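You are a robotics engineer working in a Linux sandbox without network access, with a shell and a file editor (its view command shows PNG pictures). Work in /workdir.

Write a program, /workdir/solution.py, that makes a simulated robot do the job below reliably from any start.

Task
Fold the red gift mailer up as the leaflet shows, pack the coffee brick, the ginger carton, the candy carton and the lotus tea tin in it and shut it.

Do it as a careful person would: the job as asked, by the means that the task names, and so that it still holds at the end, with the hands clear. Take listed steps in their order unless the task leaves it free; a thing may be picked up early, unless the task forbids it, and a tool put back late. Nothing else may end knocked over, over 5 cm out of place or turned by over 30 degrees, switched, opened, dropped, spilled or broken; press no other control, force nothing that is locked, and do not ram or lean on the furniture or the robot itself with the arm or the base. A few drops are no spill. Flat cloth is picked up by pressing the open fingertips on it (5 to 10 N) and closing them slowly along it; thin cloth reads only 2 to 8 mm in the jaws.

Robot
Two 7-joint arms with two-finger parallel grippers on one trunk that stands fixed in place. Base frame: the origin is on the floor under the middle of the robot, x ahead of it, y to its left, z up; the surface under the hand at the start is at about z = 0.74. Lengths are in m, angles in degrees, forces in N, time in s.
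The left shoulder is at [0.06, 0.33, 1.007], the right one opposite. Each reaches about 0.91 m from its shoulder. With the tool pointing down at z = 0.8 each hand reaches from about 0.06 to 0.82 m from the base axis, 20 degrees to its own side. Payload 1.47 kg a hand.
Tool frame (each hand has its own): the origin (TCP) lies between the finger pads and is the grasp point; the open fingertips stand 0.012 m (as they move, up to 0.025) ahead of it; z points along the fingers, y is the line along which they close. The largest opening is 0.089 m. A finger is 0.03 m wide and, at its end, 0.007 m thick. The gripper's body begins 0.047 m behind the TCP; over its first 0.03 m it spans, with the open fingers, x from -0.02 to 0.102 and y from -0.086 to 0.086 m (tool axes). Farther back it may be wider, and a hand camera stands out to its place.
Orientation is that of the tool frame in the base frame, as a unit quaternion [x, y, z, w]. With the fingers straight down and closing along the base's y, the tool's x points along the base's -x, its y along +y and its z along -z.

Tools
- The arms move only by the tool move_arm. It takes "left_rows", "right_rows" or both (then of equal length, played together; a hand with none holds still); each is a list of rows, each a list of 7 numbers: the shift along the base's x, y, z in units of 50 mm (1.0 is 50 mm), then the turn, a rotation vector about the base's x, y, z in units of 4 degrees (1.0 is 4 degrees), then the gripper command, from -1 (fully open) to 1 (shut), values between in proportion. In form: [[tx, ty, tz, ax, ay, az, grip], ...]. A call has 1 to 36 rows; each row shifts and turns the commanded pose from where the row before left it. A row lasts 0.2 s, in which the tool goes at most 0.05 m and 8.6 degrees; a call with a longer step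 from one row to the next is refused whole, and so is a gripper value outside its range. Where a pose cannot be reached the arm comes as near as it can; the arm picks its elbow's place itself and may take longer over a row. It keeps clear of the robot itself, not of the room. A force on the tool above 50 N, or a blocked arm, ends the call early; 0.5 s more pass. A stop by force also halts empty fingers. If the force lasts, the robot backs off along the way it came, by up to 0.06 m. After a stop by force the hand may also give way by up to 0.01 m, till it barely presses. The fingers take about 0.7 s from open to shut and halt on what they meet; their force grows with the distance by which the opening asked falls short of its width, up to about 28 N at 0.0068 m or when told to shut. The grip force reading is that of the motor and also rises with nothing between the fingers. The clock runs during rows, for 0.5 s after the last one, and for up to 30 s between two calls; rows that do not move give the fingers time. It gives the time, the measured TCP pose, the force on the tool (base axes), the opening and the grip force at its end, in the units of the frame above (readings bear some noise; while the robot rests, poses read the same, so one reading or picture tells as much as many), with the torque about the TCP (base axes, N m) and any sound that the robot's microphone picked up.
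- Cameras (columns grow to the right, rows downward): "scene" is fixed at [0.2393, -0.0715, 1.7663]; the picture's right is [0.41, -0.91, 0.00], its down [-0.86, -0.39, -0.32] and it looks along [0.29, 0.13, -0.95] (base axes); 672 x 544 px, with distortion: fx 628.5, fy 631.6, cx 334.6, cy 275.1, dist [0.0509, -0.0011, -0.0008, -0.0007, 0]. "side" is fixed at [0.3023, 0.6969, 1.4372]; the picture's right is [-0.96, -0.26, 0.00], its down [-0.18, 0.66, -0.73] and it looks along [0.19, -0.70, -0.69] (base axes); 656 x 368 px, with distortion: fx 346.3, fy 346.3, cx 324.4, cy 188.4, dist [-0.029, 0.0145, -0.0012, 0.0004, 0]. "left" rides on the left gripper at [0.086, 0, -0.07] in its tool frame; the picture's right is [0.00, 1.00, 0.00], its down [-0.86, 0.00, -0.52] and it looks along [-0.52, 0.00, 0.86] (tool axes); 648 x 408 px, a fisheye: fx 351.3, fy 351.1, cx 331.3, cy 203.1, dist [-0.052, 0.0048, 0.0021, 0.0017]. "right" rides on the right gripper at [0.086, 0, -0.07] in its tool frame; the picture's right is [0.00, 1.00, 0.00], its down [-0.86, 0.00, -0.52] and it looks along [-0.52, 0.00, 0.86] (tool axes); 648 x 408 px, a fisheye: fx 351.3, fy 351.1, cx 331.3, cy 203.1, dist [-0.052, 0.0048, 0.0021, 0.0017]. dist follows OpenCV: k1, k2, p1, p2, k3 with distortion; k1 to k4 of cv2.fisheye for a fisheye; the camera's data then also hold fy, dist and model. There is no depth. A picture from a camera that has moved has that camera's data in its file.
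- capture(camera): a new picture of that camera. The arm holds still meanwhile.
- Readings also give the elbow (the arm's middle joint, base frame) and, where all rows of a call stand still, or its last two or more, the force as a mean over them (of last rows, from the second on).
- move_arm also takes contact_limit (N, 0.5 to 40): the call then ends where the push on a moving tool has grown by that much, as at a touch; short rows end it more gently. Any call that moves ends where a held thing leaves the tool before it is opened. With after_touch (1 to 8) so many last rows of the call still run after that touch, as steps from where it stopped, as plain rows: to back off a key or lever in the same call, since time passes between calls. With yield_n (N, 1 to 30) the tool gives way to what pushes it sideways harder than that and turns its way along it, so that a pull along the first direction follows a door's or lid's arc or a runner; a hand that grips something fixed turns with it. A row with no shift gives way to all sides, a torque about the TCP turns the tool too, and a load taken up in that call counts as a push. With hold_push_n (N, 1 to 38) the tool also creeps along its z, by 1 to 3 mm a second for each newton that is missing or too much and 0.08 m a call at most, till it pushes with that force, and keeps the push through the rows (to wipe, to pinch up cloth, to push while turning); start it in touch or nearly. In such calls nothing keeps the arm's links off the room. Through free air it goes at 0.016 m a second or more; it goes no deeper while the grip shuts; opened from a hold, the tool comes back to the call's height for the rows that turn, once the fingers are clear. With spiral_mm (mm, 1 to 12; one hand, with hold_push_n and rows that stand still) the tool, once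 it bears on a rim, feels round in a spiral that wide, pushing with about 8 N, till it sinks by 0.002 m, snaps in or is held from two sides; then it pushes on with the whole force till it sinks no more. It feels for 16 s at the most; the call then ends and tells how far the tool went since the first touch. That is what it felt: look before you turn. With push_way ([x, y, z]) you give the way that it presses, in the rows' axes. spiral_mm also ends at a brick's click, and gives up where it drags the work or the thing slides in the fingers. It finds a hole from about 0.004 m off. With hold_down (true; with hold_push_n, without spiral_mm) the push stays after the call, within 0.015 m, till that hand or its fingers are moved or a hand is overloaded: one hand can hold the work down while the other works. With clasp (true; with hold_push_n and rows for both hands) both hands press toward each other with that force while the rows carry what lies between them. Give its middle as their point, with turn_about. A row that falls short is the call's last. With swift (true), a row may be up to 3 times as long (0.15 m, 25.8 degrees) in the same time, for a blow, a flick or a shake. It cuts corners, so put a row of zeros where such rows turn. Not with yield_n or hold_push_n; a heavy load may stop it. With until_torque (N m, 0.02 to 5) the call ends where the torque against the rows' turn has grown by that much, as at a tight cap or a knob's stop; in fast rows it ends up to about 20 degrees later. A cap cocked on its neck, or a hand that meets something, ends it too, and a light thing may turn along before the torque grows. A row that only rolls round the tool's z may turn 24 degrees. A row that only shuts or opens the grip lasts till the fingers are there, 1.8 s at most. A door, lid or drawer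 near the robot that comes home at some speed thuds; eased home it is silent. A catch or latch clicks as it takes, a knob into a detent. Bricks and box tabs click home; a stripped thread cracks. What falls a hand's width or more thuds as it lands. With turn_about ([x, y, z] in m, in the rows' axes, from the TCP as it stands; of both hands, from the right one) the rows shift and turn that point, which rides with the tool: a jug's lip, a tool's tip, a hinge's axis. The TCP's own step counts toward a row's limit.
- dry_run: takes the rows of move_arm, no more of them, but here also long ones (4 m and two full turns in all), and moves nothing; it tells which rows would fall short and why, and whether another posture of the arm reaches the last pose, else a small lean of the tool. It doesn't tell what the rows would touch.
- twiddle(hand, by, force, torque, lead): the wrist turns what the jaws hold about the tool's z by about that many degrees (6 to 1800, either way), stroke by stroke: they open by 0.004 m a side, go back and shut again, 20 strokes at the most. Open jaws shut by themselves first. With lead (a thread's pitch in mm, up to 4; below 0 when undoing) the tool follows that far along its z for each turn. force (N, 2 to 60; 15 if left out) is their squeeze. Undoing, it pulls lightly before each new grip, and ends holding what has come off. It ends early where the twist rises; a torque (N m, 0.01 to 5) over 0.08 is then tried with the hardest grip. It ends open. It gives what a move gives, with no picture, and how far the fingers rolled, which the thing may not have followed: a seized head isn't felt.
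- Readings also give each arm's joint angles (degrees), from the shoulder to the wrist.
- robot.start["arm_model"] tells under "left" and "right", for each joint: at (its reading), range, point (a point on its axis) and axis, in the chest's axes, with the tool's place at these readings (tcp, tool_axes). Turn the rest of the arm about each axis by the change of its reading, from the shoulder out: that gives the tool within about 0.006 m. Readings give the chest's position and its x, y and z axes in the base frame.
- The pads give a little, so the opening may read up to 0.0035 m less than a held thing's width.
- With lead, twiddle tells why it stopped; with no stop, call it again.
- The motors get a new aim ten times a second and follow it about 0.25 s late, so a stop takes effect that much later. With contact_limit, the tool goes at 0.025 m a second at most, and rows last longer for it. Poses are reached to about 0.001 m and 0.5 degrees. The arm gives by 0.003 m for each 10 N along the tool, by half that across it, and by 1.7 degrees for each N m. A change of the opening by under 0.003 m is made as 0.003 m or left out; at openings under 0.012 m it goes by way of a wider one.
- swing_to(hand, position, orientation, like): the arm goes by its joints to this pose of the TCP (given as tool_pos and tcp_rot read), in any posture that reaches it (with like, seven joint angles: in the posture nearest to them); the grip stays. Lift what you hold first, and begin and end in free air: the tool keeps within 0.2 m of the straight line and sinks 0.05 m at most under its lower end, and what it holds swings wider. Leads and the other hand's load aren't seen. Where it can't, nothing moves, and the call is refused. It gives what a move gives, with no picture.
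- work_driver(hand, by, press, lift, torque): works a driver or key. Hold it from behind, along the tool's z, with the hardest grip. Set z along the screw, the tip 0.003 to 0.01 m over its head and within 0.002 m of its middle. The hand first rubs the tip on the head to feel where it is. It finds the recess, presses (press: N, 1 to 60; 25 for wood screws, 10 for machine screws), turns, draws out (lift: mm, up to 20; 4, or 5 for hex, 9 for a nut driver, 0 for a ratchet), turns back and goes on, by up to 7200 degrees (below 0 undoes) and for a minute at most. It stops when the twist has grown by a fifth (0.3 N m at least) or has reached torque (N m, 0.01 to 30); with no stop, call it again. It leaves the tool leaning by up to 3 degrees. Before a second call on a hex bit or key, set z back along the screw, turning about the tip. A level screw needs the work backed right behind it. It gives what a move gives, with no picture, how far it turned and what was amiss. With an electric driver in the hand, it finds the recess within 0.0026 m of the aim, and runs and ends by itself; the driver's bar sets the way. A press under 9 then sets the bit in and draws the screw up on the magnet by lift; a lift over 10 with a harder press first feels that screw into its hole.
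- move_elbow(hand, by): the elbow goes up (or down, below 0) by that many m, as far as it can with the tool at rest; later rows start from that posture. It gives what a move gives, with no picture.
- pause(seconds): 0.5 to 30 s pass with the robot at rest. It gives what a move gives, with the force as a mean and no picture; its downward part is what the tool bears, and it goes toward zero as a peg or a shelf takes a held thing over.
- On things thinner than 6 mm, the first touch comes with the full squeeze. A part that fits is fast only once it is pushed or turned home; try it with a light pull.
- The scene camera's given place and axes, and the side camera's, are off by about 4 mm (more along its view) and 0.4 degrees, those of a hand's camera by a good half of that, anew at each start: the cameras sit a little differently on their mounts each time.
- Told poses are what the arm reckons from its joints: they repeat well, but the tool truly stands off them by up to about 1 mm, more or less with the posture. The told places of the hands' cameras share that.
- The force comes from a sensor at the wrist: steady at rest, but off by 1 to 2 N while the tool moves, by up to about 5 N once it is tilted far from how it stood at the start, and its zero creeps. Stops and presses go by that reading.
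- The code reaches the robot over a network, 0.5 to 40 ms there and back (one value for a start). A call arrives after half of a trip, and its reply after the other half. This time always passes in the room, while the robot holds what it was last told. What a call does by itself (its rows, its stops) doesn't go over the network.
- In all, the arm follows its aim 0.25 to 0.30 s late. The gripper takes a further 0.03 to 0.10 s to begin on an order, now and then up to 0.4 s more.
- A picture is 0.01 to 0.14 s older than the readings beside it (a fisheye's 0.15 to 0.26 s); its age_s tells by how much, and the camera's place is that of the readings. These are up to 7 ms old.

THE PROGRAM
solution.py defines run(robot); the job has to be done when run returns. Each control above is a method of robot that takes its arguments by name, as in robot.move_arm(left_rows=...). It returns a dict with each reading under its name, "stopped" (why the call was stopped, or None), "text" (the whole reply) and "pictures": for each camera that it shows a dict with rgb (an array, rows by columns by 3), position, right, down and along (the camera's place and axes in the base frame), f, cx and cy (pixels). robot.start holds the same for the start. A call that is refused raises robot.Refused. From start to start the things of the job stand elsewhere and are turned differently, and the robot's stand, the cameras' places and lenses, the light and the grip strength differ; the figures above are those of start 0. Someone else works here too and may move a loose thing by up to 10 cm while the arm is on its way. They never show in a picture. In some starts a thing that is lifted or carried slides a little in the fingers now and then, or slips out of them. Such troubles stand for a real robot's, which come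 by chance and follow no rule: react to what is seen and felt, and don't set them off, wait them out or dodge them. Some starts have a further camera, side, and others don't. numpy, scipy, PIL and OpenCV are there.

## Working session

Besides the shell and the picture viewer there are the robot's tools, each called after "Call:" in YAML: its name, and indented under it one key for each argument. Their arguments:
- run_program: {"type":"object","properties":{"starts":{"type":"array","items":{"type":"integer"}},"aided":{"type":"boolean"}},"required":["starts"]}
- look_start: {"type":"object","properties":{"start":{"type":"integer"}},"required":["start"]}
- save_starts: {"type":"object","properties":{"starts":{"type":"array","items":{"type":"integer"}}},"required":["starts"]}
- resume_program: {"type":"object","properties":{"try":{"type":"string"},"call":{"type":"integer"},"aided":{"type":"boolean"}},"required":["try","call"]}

Start 0 reads:
time: 0.0
left_tool_pos: [0.4108, 0.2119, 1.0628]
left_tcp_rot: [0.0, 1.0, -0.001, 0.0]
left_wrist_force: [0.0, 0.0, 0.0]
left_torque: [0.0, 0.0, 0.0]
left_grip_width: 0.0888
left_finger_force: 0.2
left_joint angles: [37.4, -22.2, -15.4, 122.2, -5.8, 79.2, -155.9]
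left_elbow: [0.018, 0.3799, 1.2969]
right_tool_pos: [0.4178, -0.1993, 1.0262]
right_tcp_rot: [0.001, 1.0, 0.001, 0.001]
right_wrist_force: [0.0, 0.0, 0.0]
right_torque: [0.0, 0.0, 0.0]
right_grip_width: 0.0888
right_finger_force: 0.1
right_joint angles: [80.1, -31.4, -48.4, 125.2, -23.5, 77.8, -138.5]
right_elbow: [0.0771, -0.4581, 1.2751]
chest position: [0.0, 0.0, 1.0071]
chest axes: [[1.0, -0.0002, 0.0], [0.0002, 1.0, 0.0], [0.0, 0.0, 1.0]]
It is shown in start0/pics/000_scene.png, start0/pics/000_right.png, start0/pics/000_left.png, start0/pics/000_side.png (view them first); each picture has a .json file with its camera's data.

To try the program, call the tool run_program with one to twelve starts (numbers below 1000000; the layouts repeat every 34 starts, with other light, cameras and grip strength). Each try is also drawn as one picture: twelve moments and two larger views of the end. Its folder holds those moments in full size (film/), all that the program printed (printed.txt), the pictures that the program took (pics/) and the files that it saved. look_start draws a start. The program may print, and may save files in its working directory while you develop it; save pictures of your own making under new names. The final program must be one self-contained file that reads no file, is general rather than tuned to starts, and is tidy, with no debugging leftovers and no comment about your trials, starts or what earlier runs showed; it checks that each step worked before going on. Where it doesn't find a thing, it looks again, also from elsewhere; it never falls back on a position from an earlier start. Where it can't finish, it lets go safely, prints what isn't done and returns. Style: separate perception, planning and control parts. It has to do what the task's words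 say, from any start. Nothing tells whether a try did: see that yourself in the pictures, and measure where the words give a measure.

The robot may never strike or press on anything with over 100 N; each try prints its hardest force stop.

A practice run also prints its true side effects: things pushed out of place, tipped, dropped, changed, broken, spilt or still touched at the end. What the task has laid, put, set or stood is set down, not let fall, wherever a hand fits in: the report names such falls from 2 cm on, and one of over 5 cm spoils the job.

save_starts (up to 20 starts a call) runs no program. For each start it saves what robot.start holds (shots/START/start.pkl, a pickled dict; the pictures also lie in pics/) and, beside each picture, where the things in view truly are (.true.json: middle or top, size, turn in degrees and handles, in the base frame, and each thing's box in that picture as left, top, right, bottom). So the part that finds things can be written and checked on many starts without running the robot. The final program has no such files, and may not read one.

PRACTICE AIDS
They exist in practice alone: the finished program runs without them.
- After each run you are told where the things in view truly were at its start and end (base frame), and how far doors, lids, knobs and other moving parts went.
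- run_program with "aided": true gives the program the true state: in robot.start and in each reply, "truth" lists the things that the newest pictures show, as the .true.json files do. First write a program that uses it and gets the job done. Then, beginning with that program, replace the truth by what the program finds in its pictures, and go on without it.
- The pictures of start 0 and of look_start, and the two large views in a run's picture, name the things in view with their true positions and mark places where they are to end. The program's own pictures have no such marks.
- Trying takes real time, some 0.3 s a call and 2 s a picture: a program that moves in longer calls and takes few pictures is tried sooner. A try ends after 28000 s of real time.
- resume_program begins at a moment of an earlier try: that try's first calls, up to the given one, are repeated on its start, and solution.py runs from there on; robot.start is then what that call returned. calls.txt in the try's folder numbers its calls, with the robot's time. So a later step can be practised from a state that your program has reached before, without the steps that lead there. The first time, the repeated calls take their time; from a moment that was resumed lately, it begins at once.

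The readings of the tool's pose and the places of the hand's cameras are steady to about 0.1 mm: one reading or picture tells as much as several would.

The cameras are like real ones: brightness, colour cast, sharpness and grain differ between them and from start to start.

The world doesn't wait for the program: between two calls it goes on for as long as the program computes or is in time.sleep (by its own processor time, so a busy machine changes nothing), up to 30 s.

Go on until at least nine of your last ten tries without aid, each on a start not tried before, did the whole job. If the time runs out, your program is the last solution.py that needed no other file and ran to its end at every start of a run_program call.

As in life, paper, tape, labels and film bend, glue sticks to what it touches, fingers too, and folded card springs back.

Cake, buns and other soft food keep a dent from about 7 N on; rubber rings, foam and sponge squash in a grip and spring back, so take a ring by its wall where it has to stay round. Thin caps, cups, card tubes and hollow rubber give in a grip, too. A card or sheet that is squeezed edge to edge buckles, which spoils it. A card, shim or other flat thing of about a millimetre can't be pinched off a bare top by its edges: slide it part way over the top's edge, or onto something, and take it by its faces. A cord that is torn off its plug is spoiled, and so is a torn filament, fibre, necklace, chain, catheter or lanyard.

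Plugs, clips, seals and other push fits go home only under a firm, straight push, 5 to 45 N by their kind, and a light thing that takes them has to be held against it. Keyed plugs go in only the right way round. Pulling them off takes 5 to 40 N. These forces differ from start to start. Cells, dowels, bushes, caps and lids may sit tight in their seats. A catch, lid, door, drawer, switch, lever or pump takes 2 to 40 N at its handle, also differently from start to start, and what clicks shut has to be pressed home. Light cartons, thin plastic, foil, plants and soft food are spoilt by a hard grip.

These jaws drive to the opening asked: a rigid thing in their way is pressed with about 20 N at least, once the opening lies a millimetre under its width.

```bash
cd /workdir; ls -laR . | head -60; cat start0/pics/000_scene.json; nproc; free -g; python3 -V; pip list 2>/dev/null
```

```text
.:
total 16
drwxr-xr-x  4 agent agent 4096 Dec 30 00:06 .
drwxr-xr-x 22 root  root  4096 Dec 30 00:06 ..
drwxr-xr-x  2 agent agent 4096 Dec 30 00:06 pics
drwxr-xr-x  3 agent agent 4096 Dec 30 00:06 start0

./pics:
total 8
drwxr-xr-x 2 agent agent 4096 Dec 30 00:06 .
drwxr-xr-x 4 agent agent 4096 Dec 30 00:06 ..

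./start0:
total 12
drwxr-xr-x 3 agent agent 4096 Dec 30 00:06 .
drwxr-xr-x 4 agent agent 4096 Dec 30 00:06 ..
drwxr-xr-x 2 agent agent 4096 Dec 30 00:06 pics

./start0/pics:
total 1684
drwxr-xr-x 2 agent agent   4096 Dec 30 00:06 .
drwxr-xr-x 3 agent agent   4096 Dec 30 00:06 ..
-rw-r--r-- 1 agent agent    270 Jan  1  1970 000_left.json
-rw-r--r-- 1 agent agent 415059 Jan  1  1970 000_left.png
-rw-r--r-- 1 agent agent    271 Jan  1  1970 000_right.json
-rw-r--r-- 1 agent agent 394696 Jan  1  1970 000_right.png
-rw-r--r-- 1 agent agent    278 Jan  1  1970 000_scene.json
-rw-r--r-- 1 agent agent 524624 Jan  1  1970 000_scene.png
-rw-r--r-- 1 agent agent    276 Jan  1  1970 000_side.json
-rw-r--r-- 1 agent agent 352581 Jan  1  1970 000_side.png
{"position": [0.2393, -0.0715, 1.7663], "right": [0.4144, -0.9101, 0.0], "down": [-0.8634, -0.3931, -0.3162], "along": [0.2878, 0.131, -0.9487], "f": 628.5, "cx": 334.6, "cy": 275.1, "fy": 631.6, "dist": [0.0509, -0.0011, -0.0008, -0.0007, 0], "model": "radial", "age_s": 0.115}2
               total        used        free      shared  buff/cache   available
Mem:               3           0           3           0           0           3
Swap:              0           0           0
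Python 3.13.15
```

View /workdir/start0/pics/000_scene.png

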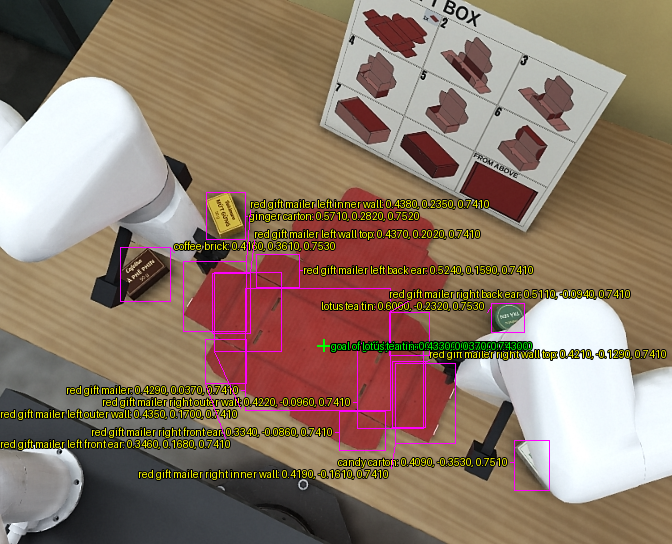

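View /workdir/start0/pics/000_right.png

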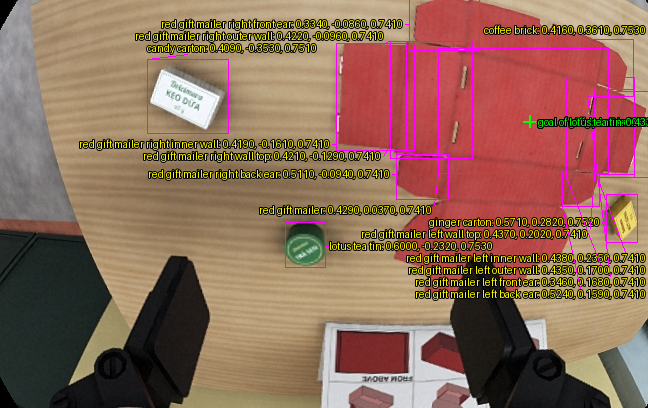

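View /workdir/start0/pics/000_left.png

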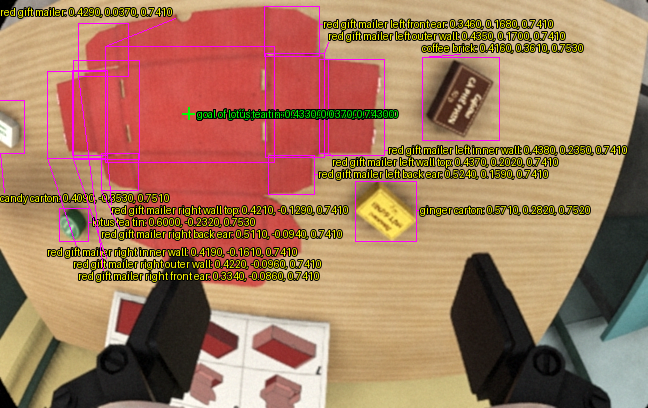

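View /workdir/start0/pics/000_side.png

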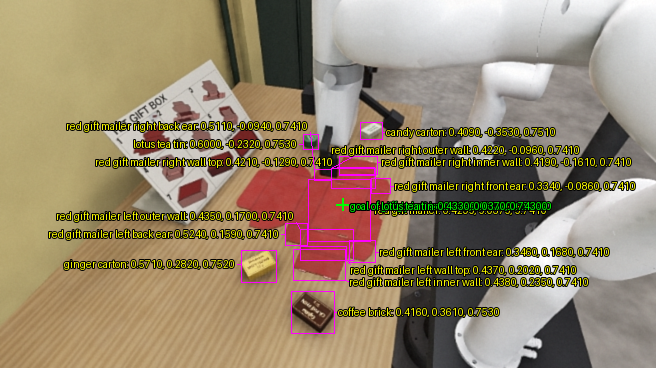

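Call:
save_starts:
  starts: [0,1,2,3,4,5,6,7,8,9,10,11,12,13,14,15,16,17,18,19]

```text
shots/0: start.pkl, pics/000_scene.true.json, pics/000_right.true.json, pics/000_left.true.json, pics/000_side.true.json
shots/1: start.pkl, pics/000_scene.true.json, pics/000_right.true.json, pics/000_left.true.json, pics/000_side.true.json
shots/2: start.pkl, pics/000_scene.true.json, pics/000_right.true.json, pics/000_left.true.json, pics/000_side.true.json
shots/3: start.pkl, pics/000_scene.true.json, pics/000_right.true.json, pics/000_left.true.json, pics/000_side.true.json
shots/4: start.pkl, pics/000_scene.true.json, pics/000_right.true.json, pics/000_left.true.json, pics/000_side.true.json
shots/5: start.pkl, pics/000_scene.true.json, pics/000_right.true.json, pics/000_left.true.json, pics/000_side.true.json
shots/6: start.pkl, pics/000_scene.true.json, pics/000_right.true.json, pics/000_left.true.json, pics/000_side.true.json
shots/7: start.pkl, pics/000_scene.true.json, pics/000_right.true.json, pics/000_left.true.json, pics/000_side.true.json
shots/8: start.pkl, pics/000_scene.true.json, pics/000_right.true.json, pics/000_left.true.json, pics/000_side.true.json
shots/9: start.pkl, pics/000_scene.true.json, pics/000_right.true.json, pics/000_left.true.json, pics/000_side.true.json
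shots/10: start.pkl, pics/000_scene.true.json, pics/000_right.true.json, pics/000_left.true.json, pics/000_side.true.json
shots/11: start.pkl, pics/000_scene.true.json, pics/000_right.true.json, pics/000_left.true.json, pics/000_side.true.json
shots/12: start.pkl, pics/000_scene.true.json, pics/000_right.true.json, pics/000_left.true.json, pics/000_side.true.json
shots/13: start.pkl, pics/000_scene.true.json, pics/000_right.true.json, pics/000_left.true.json, pics/000_side.true.json
shots/14: start.pkl, pics/000_scene.true.json, pics/000_right.true.json, pics/000_left.true.json, pics/000_side.true.json
shots/15: start.pkl, pics/000_scene.true.json, pics/000_right.true.json, pics/000_left.true.json, pics/000_side.true.json
shots/16: start.pkl, pics/000_scene.true.json, pics/000_right.true.json, pics/000_left.true.json, pics/000_side.true.json
shots/17: start.pkl, pics/000_scene.true.json, pics/000_right.true.json, pics/000_left.true.json, pics/000_side.true.json
shots/18: start.pkl, pics/000_scene.true.json, pics/000_right.true.json, pics/000_left.true.json, pics/000_side.true.json
shots/19: start.pkl, pics/000_scene.true.json, pics/000_right.true.json, pics/000_left.true.json, pics/000_side.true.json
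```

```bash
cd /workdir; ls shots/0 shots/0/pics; cat shots/0/pics/000_scene.true.json; echo; cat shots/0/pics/000_left.true.json; python3 -c "
import pickle
d=pickle.load(open('shots/0/start.pkl','rb'))
for k,v in d.items():
    if k=='pictures':
        for c,p in v.items(): print(c,{a:(b if a!='rgb' else b.shape) for a,b in p.items()})
    else: print(k,':',v)
"
```

```text
shots/0:
pics
start.pkl

shots/0/pics:
000_left.json
000_left.png
000_left.true.json
000_right.json
000_right.png
000_right.true.json
000_scene.json
000_scene.png
000_scene.true.json
000_side.json
000_side.png
000_side.true.json
{"time_s": 0.0, "things": [{"name": "red gift mailer", "centre": [0.429, 0.037, 0.741], "size": [0.206, 0.121, 0.003], "yaw": -93.0, "tilt": 0, "foot_top_z": [0.74, 0.743], "box": [245, 288, 390, 410]}, {"name": "coffee brick", "centre": [0.416, 0.361, 0.753], "size": [0.078, 0.048, 0.026], "yaw": -22.0, "tilt": 0, "foot_top_z": [0.74, 0.766], "box": [120, 247, 170, 301]}, {"name": "red gift mailer inside", "top": [0.433, 0.037, 0.743], "size": [0.162, 0.094], "yaw": -93.0}, {"name": "ginger carton", "centre": [0.571, 0.282, 0.752], "size": [0.07, 0.044, 0.024], "yaw": -132.0, "tilt": 0, "foot_top_z": [0.74, 0.764], "box": [206, 192, 245, 239]}, {"name": "candy carton", "centre": [0.409, -0.353, 0.751], "size": [0.074, 0.04, 0.022], "yaw": 60.0, "tilt": 0, "foot_top_z": [0.74, 0.762], "box": [514, 440, 549, 490]}, {"name": "lotus tea tin", "centre": [0.6, -0.232, 0.753], "size": [0.05, 0.05, 0.026], "yaw": 126.0, "tilt": 0, "foot_top_z": [0.74, 0.766], "box": [491, 303, 524, 332]}, {"name": "red gift mailer right inner wall", "centre": [0.419, -0.161, 0.741], "handles": [[0.418, -0.182, 0.741]], "moves": "turns", "axis": [-1.0, 0.05, 0.0], "pivot": [0.421, -0.132, 0.741],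 "now": 0.0, "shut_open": [90.0, 0.0], "box": [395, 363, 455, 443]}, {"name": "red gift mailer right wall top", "centre": [0.421, -0.129, 0.741], "moves": "turns", "axis": [-1.0, 0.05, 0.0], "pivot": [0.421, -0.125, 0.741], "now": 0.0, "shut_open": [90.0, 0.0], "box": [392, 361, 425, 427]}, {"name": "red gift mailer right outer wall", "centre": [0.422, -0.096, 0.741], "moves": "turns", "axis": [-1.0, 0.05, 0.0], "pivot": [0.424, -0.066, 0.741], "now": -0.0, "shut_open": [90.0, 0.0], "box": [357, 343, 423, 428]}, {"name": "red gift mailer right front ear", "centre": [0.334, -0.086, 0.741], "handles": [[0.337, -0.107, 0.741]], "moves": "turns", "axis": [-1.0, 0.05, 0.0], "pivot": [0.333, -0.059, 0.741], "now": -0.0, "shut_open": [90.0, 0.0], "box": [339, 411, 385, 450]}, {"name": "red gift mailer right back ear", "centre": [0.511, -0.094, 0.741], "handles": [[0.506, -0.116, 0.741]], "moves": "turns", "axis": [-1.0, 0.05, 0.0], "pivot": [0.515, -0.067, 0.741], "now": 0.0, "shut_open": [90.0, 0.0], "box": [389, 312, 429, 355]}, {"name": "red gift mailer left wall top", "centre": [0.437, 0.202, 0.741], "moves": "turns", "axis": [1.0, -0.05, 0.0], "pivot": [0.437, 0.199, 0.741], "now": 0.0, "shut_open": [90.0, 0.0], "box": [212, 273, 250, 333]}, {"name": "red gift mailer left inner wall", "centre": [0.438, 0.235, 0.741], "handles": [[0.44, 0.256, 0.741]], "moves": "turns", "axis": [1.0, -0.05, 0.0], "pivot": [0.437, 0.206, 0.741], "now": 0.0, "shut_open": [90.0, 0.0], "box": [183, 261, 246, 331]}, {"name": "red gift mailer left outer wall", "centre": [0.435, 0.17, 0.741], "moves": "turns", "axis": [1.0, -0.05, 0.0], "pivot": [0.434, 0.14, 0.741], "now": -0.0, "shut_open": [90.0, 0.0], "box": [214, 272, 281, 351]}, {"name": "red gift mailer left front ear", "centre": [0.346, 0.168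, 0.741], "handles": [[0.351, 0.189, 0.741]], "moves": "turns", "axis": [1.0, -0.05, 0.0], "pivot": [0.343, 0.141, 0.741], "now": -0.0, "shut_open": [90.0, 0.0], "box": [205, 339, 246, 383]}, {"name": "red gift mailer left back ear", "centre": [0.524, 0.159, 0.741], "handles": [[0.521, 0.181, 0.741]], "moves": "turns", "axis": [1.0, -0.05, 0.0], "pivot": [0.524, 0.132, 0.741], "now": 0.0, "shut_open": [90.0, 0.0], "box": [256, 254, 299, 287]}]}
{"time_s": 0.0, "things": [{"name": "red gift mailer", "centre": [0.429, 0.037, 0.741], "size": [0.206, 0.121, 0.003], "yaw": -93.0, "tilt": 0, "foot_top_z": [0.74, 0.743], "box": [105, 46, 274, 162]}, {"name": "coffee brick", "centre": [0.416, 0.361, 0.753], "size": [0.078, 0.048, 0.026], "yaw": -22.0, "tilt": 0, "foot_top_z": [0.74, 0.766], "box": [422, 57, 499, 140]}, {"name": "red gift mailer inside", "top": [0.433, 0.037, 0.743], "size": [0.162, 0.094], "yaw": -93.0}, {"name": "ginger carton", "centre": [0.571, 0.282, 0.752], "size": [0.07, 0.044, 0.024], "yaw": -132.0, "tilt": 0, "foot_top_z": [0.74, 0.764], "box": [355, 181, 416, 241]}, {"name": "candy carton", "centre": [0.409, -0.353, 0.751], "size": [0.074, 0.04, 0.022], "yaw": 60.0, "tilt": 0, "foot_top_z": [0.74, 0.762], "box": [-15, 100, 24, 153]}, {"name": "lotus tea tin", "centre": [0.6, -0.232, 0.753], "size": [0.05, 0.05, 0.026], "yaw": 126.0, "tilt": 0, "foot_top_z": [0.74, 0.766], "box": [59, 208, 88, 241]}, {"name": "red gift mailer right inner wall", "centre": [0.419, -0.161, 0.741], "handles": [[0.418, -0.182, 0.741]], "moves": "turns", "axis": [-1.0, 0.05, 0.0], "pivot": [0.421, -0.132, 0.741], "now": 0.0, "shut_open": [90.0, 0.0], "box": [47, 71, 105, 158]}, {"name": "red gift mailer right wall top", "centre": [0.421, -0.129, 0.741], "moves": "turns", "axis":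 [-1.0, 0.05, 0.0], "pivot": [0.421, -0.125, 0.741], "now": 0.0, "shut_open": [90.0, 0.0], "box": [72, 70, 107, 155]}, {"name": "red gift mailer right outer wall", "centre": [0.422, -0.096, 0.741], "moves": "turns", "axis": [-1.0, 0.05, 0.0], "pivot": [0.424, -0.066, 0.741], "now": -0.0, "shut_open": [90.0, 0.0], "box": [73, 60, 139, 159]}, {"name": "red gift mailer right front ear", "centre": [0.334, -0.086, 0.741], "handles": [[0.337, -0.107, 0.741]], "moves": "turns", "axis": [-1.0, 0.05, 0.0], "pivot": [0.333, -0.059, 0.741], "now": -0.0, "shut_open": [90.0, 0.0], "box": [78, 23, 128, 76]}, {"name": "red gift mailer right back ear", "centre": [0.511, -0.094, 0.741], "handles": [[0.506, -0.116, 0.741]], "moves": "turns", "axis": [-1.0, 0.05, 0.0], "pivot": [0.515, -0.067, 0.741], "now": 0.0, "shut_open": [90.0, 0.0], "box": [101, 153, 138, 190]}, {"name": "red gift mailer left wall top", "centre": [0.437, 0.202, 0.741], "moves": "turns", "axis": [1.0, -0.05, 0.0], "pivot": [0.437, 0.199, 0.741], "now": 0.0, "shut_open": [90.0, 0.0], "box": [319, 59, 328, 153]}, {"name": "red gift mailer left inner wall", "centre": [0.438, 0.235, 0.741], "handles": [[0.44, 0.256, 0.741]], "moves": "turns", "axis": [1.0, -0.05, 0.0], "pivot": [0.437, 0.206, 0.741], "now": 0.0, "shut_open": [90.0, 0.0], "box": [324, 59, 384, 155]}, {"name": "red gift mailer left outer wall", "centre": [0.435, 0.17, 0.741], "moves": "turns", "axis": [1.0, -0.05, 0.0], "pivot": [0.434, 0.14, 0.741], "now": -0.0, "shut_open": [90.0, 0.0], "box": [265, 53, 324, 157]}, {"name": "red gift mailer left front ear", "centre": [0.346, 0.168, 0.741], "handles": [[0.351, 0.189, 0.741]], "moves": "turns", "axis": [1.0, -0.05, 0.0], "pivot": [0.343, 0.141, 0.741], "now": -0.0, "shut_open": [90.0, 0.0], "box": [264, 6,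 319, 56]}, {"name": "red gift mailer left back ear", "centre": [0.524, 0.159, 0.741], "handles": [[0.521, 0.181, 0.741]], "moves": "turns", "axis": [1.0, -0.05, 0.0], "pivot": [0.524, 0.132, 0.741], "now": 0.0, "shut_open": [90.0, 0.0], "box": [268, 155, 314, 194]}]}stopped : None
text : time: 0.0
left_tool_pos: [0.4108, 0.2119, 1.0628]
left_tcp_rot: [0.0, 1.0, -0.001, 0.0]
left_wrist_force: [0.0, 0.0, 0.0]
left_torque: [0.0, 0.0, 0.0]
left_grip_width: 0.0888
left_finger_force: 0.2
left_joint angles: [37.4, -22.2, -15.4, 122.2, -5.8, 79.2, -155.9]
left_elbow: [0.018, 0.3799, 1.2969]
right_tool_pos: [0.4178, -0.1993, 1.0262]
right_tcp_rot: [0.001, 1.0, 0.001, 0.001]
right_wrist_force: [0.0, 0.0, 0.0]
right_torque: [0.0, 0.0, 0.0]
right_grip_width: 0.0888
right_finger_force: 0.1
right_joint angles: [80.1, -31.4, -48.4, 125.2, -23.5, 77.8, -138.5]
right_elbow: [0.0771, -0.4581, 1.2751]
chest position: [0.0, 0.0, 1.0071]
chest axes: [[1.0, -0.0002, 0.0], [0.0002, 1.0, 0.0], [0.0, 0.0, 1.0]]
time : 0.0
left_tool_pos : [0.4108, 0.2119, 1.0628]
left_tcp_rot : [0.0, 1.0, -0.001, 0.0]
left_wrist_force : [0.0, 0.0, 0.0]
left_torque : [0.0, 0.0, 0.0]
left_grip_width : 0.0888
left_finger_force : 0.2
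left_joint angles : [37.4, -22.2, -15.4, 122.2, -5.8, 79.2, -155.9]
left_elbow : [0.018, 0.3799, 1.2969]
right_tool_pos : [0.4178, -0.1993, 1.0262]
right_tcp_rot : [0.001, 1.0, 0.001, 0.001]
right_wrist_force : [0.0, 0.0, 0.0]
right_torque : [0.0, 0.0, 0.0]
right_grip_width : 0.0888
right_finger_force : 0.1
right_joint angles : [80.1, -31.4, -48.4, 125.2, -23.5, 77.8, -138.5]
right_elbow : [0.0771, -0.4581, 1.2751]
chest position : [0.0, 0.0, 1.0071]
chest axes : [[1.0, -0.0002, 0.0], [0.0002, 1.0, 0.0], [0.0, 0.0, 1.0]]
scene {'position': array([ 0.2393, -0.0715,  1.7663]), 'right': array([ 0.4144, -0.9101,  0.    ]), 'down': array([-0.8634, -0.3931, -0.3162]), 'along': array([ 0.2878,  0.131 , -0.9487]), 'f': 628.5, 'cx': 334.6, 'cy': 275.1, 'fy': 631.6, 'dist': array([ 0.0509, -0.0011, -0.0008, -0.0007,  0.    ]), 'model': 'radial', 'age_s': 0.115, 'rgb': (544, 672, 3)}
right {'position': array([ 0.332 , -0.1993,  1.0961]), 'right': array([2.1e-03, 1.0e+00, 6.0e-04]), 'down': array([ 0.8546, -0.0021,  0.5194]), 'along': array([ 5.194e-01, -6.000e-04, -8.546e-01]), 'f': 351.3, 'cx': 331.3, 'cy': 203.1, 'fy': 351.1, 'dist': array([-0.052 ,  0.0048,  0.0021,  0.0017]), 'model': 'fisheye', 'age_s': 0.167, 'rgb': (408, 648, 3)}
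left {'position': array([0.3249, 0.2118, 1.1329]), 'right': array([ 0.001 ,  1.    , -0.0028]), 'down': array([8.547e-01, 6.000e-04, 5.191e-01]), 'along': array([ 0.5191, -0.0029, -0.8547]), 'f': 351.3, 'cx': 331.3, 'cy': 203.1, 'fy': 351.1, 'dist': array([-0.052 ,  0.0048,  0.0021,  0.0017]), 'model': 'fisheye', 'age_s': 0.257, 'rgb': (408, 648, 3)}
side {'position': array([0.3023, 0.6969, 1.4372]), 'right': array([-0.9644, -0.2646,  0.    ]), 'down': array([-0.1813,  0.661 , -0.7281]), 'along': array([ 0.1926, -0.7022, -0.6854]), 'f': 346.3, 'cx': 324.4, 'cy': 188.4, 'fy': 346.3, 'dist': array([-0.029 ,  0.0145, -0.0012,  0.0004,  0.    ]), 'model': 'radial', 'age_s': 0.062, 'rgb': (368, 656, 3)}
arm_model : {'left': {'at': [37.37, -22.17, -15.42, 122.2, -5.79, 79.22, -155.88], 'range': [[-175.0, 175.0], [-116.0, 118.0], [-175.0, 175.0], [-3.0, 181.0], [-175.0, 175.0], [-95.0, 178.0], [-175.0, 175.0]], 'point': [[0.06, 0.33, 0.0], [0.06, 0.33, 0.0], [-0.0279, 0.3971, 0.2713], [0.0178, 0.3798, 0.2904], [0.3412, 0.2435, 0.3026], [0.3412, 0.2435, 0.3026], [0.4107, 0.2123, 0.2057]], 'axis': [[0.0, 0.0, -1.0], [0.607, 0.7947, 0.0], [0.2999, -0.2291, -0.926], [0.3895, 0.9155, -0.1003], [-0.8967, 0.4019, 0.1856], [0.4087, 0.9127, -0.0013], [-0.0008, 0.0018, 1.0]], 'slides': [False, False, False, False, False, False, False], 'tcp': [0.4108, 0.212, 0.0559], 'tool_axes': [[-1.0, 0.0001, -0.0008], [0.0001, 1.0, -0.0018], [0.0008, -0.0018, -1.0]]}, 'right': {'at': [80.11, -31.44, -48.45, 125.25, -23.5, 77.76, -138.53], 'range': [[-175.0, 175.0], [-116.0, 118.0], [-175.0, 175.0], [-3.0, 181.0], [-175.0, 175.0], [-95.0, 178.0], [-175.0, 175.0]], 'point': [[0.06, -0.33, 0.0], [0.06, -0.33, 0.0], [0.0337, -0.4806, 0.25], [0.0776, -0.458, 0.2681], [0.3603, -0.2498, 0.2658], [0.3603, -0.2498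, 0.2658], [0.4174, -0.1994, 0.1689]], 'axis': [[0.0, 0.0, 1.0], [-0.9851, 0.1717, 0.0], [-0.0896, -0.5139, 0.8532], [-0.5438, 0.7429, 0.3904], [0.7331, 0.6469, -0.2098], [-0.6616, 0.7499, 0.0006], [0.0013, 0.0019, -1.0]], 'slides': [False, False, False, False, False, False, False], 'tcp': [0.4176, -0.1991, 0.0191], 'tool_axes': [[-1.0, 0.001, -0.0013], [0.001, 1.0, 0.0019], [0.0013, 0.0019, -1.0]]}}
```

Call:
save_starts:
  starts: [20,21,22,23,24,25,26,27,28,29,30,31,32,33,34,35]

```text
shots/20: start.pkl, pics/000_scene.true.json, pics/000_right.true.json, pics/000_left.true.json, pics/000_side.true.json
shots/21: start.pkl, pics/000_scene.true.json, pics/000_right.true.json, pics/000_left.true.json, pics/000_side.true.json
shots/22: start.pkl, pics/000_scene.true.json, pics/000_right.true.json, pics/000_left.true.json, pics/000_side.true.json
shots/23: start.pkl, pics/000_scene.true.json, pics/000_right.true.json, pics/000_left.true.json, pics/000_side.true.json
shots/24: start.pkl, pics/000_scene.true.json, pics/000_right.true.json, pics/000_left.true.json, pics/000_side.true.json
shots/25: start.pkl, pics/000_scene.true.json, pics/000_right.true.json, pics/000_left.true.json, pics/000_side.true.json
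shots/26: start.pkl, pics/000_scene.true.json, pics/000_right.true.json, pics/000_left.true.json, pics/000_side.true.json
shots/27: start.pkl, pics/000_scene.true.json, pics/000_right.true.json, pics/000_left.true.json, pics/000_side.true.json
shots/28: start.pkl, pics/000_scene.true.json, pics/000_right.true.json, pics/000_left.true.json, pics/000_side.true.json
shots/29: start.pkl, pics/000_scene.true.json, pics/000_right.true.json, pics/000_left.true.json, pics/000_side.true.json
shots/30: start.pkl, pics/000_scene.true.json, pics/000_right.true.json, pics/000_left.true.json, pics/000_side.true.json
shots/31: start.pkl, pics/000_scene.true.json, pics/000_right.true.json, pics/000_left.true.json, pics/000_side.true.json
shots/32: start.pkl, pics/000_scene.true.json, pics/000_right.true.json, pics/000_left.true.json, pics/000_side.true.json
shots/33: start.pkl, pics/000_scene.true.json, pics/000_right.true.json, pics/000_left.true.json, pics/000_side.true.json
shots/34: start.pkl, pics/000_scene.true.json, pics/000_right.true.json, pics/000_left.true.json, pics/000_side.true.json
shots/35: start.pkl, pics/000_scene.true.json, pics/000_right.true.json, pics/000_left.true.json, pics/000_side.true.json
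```

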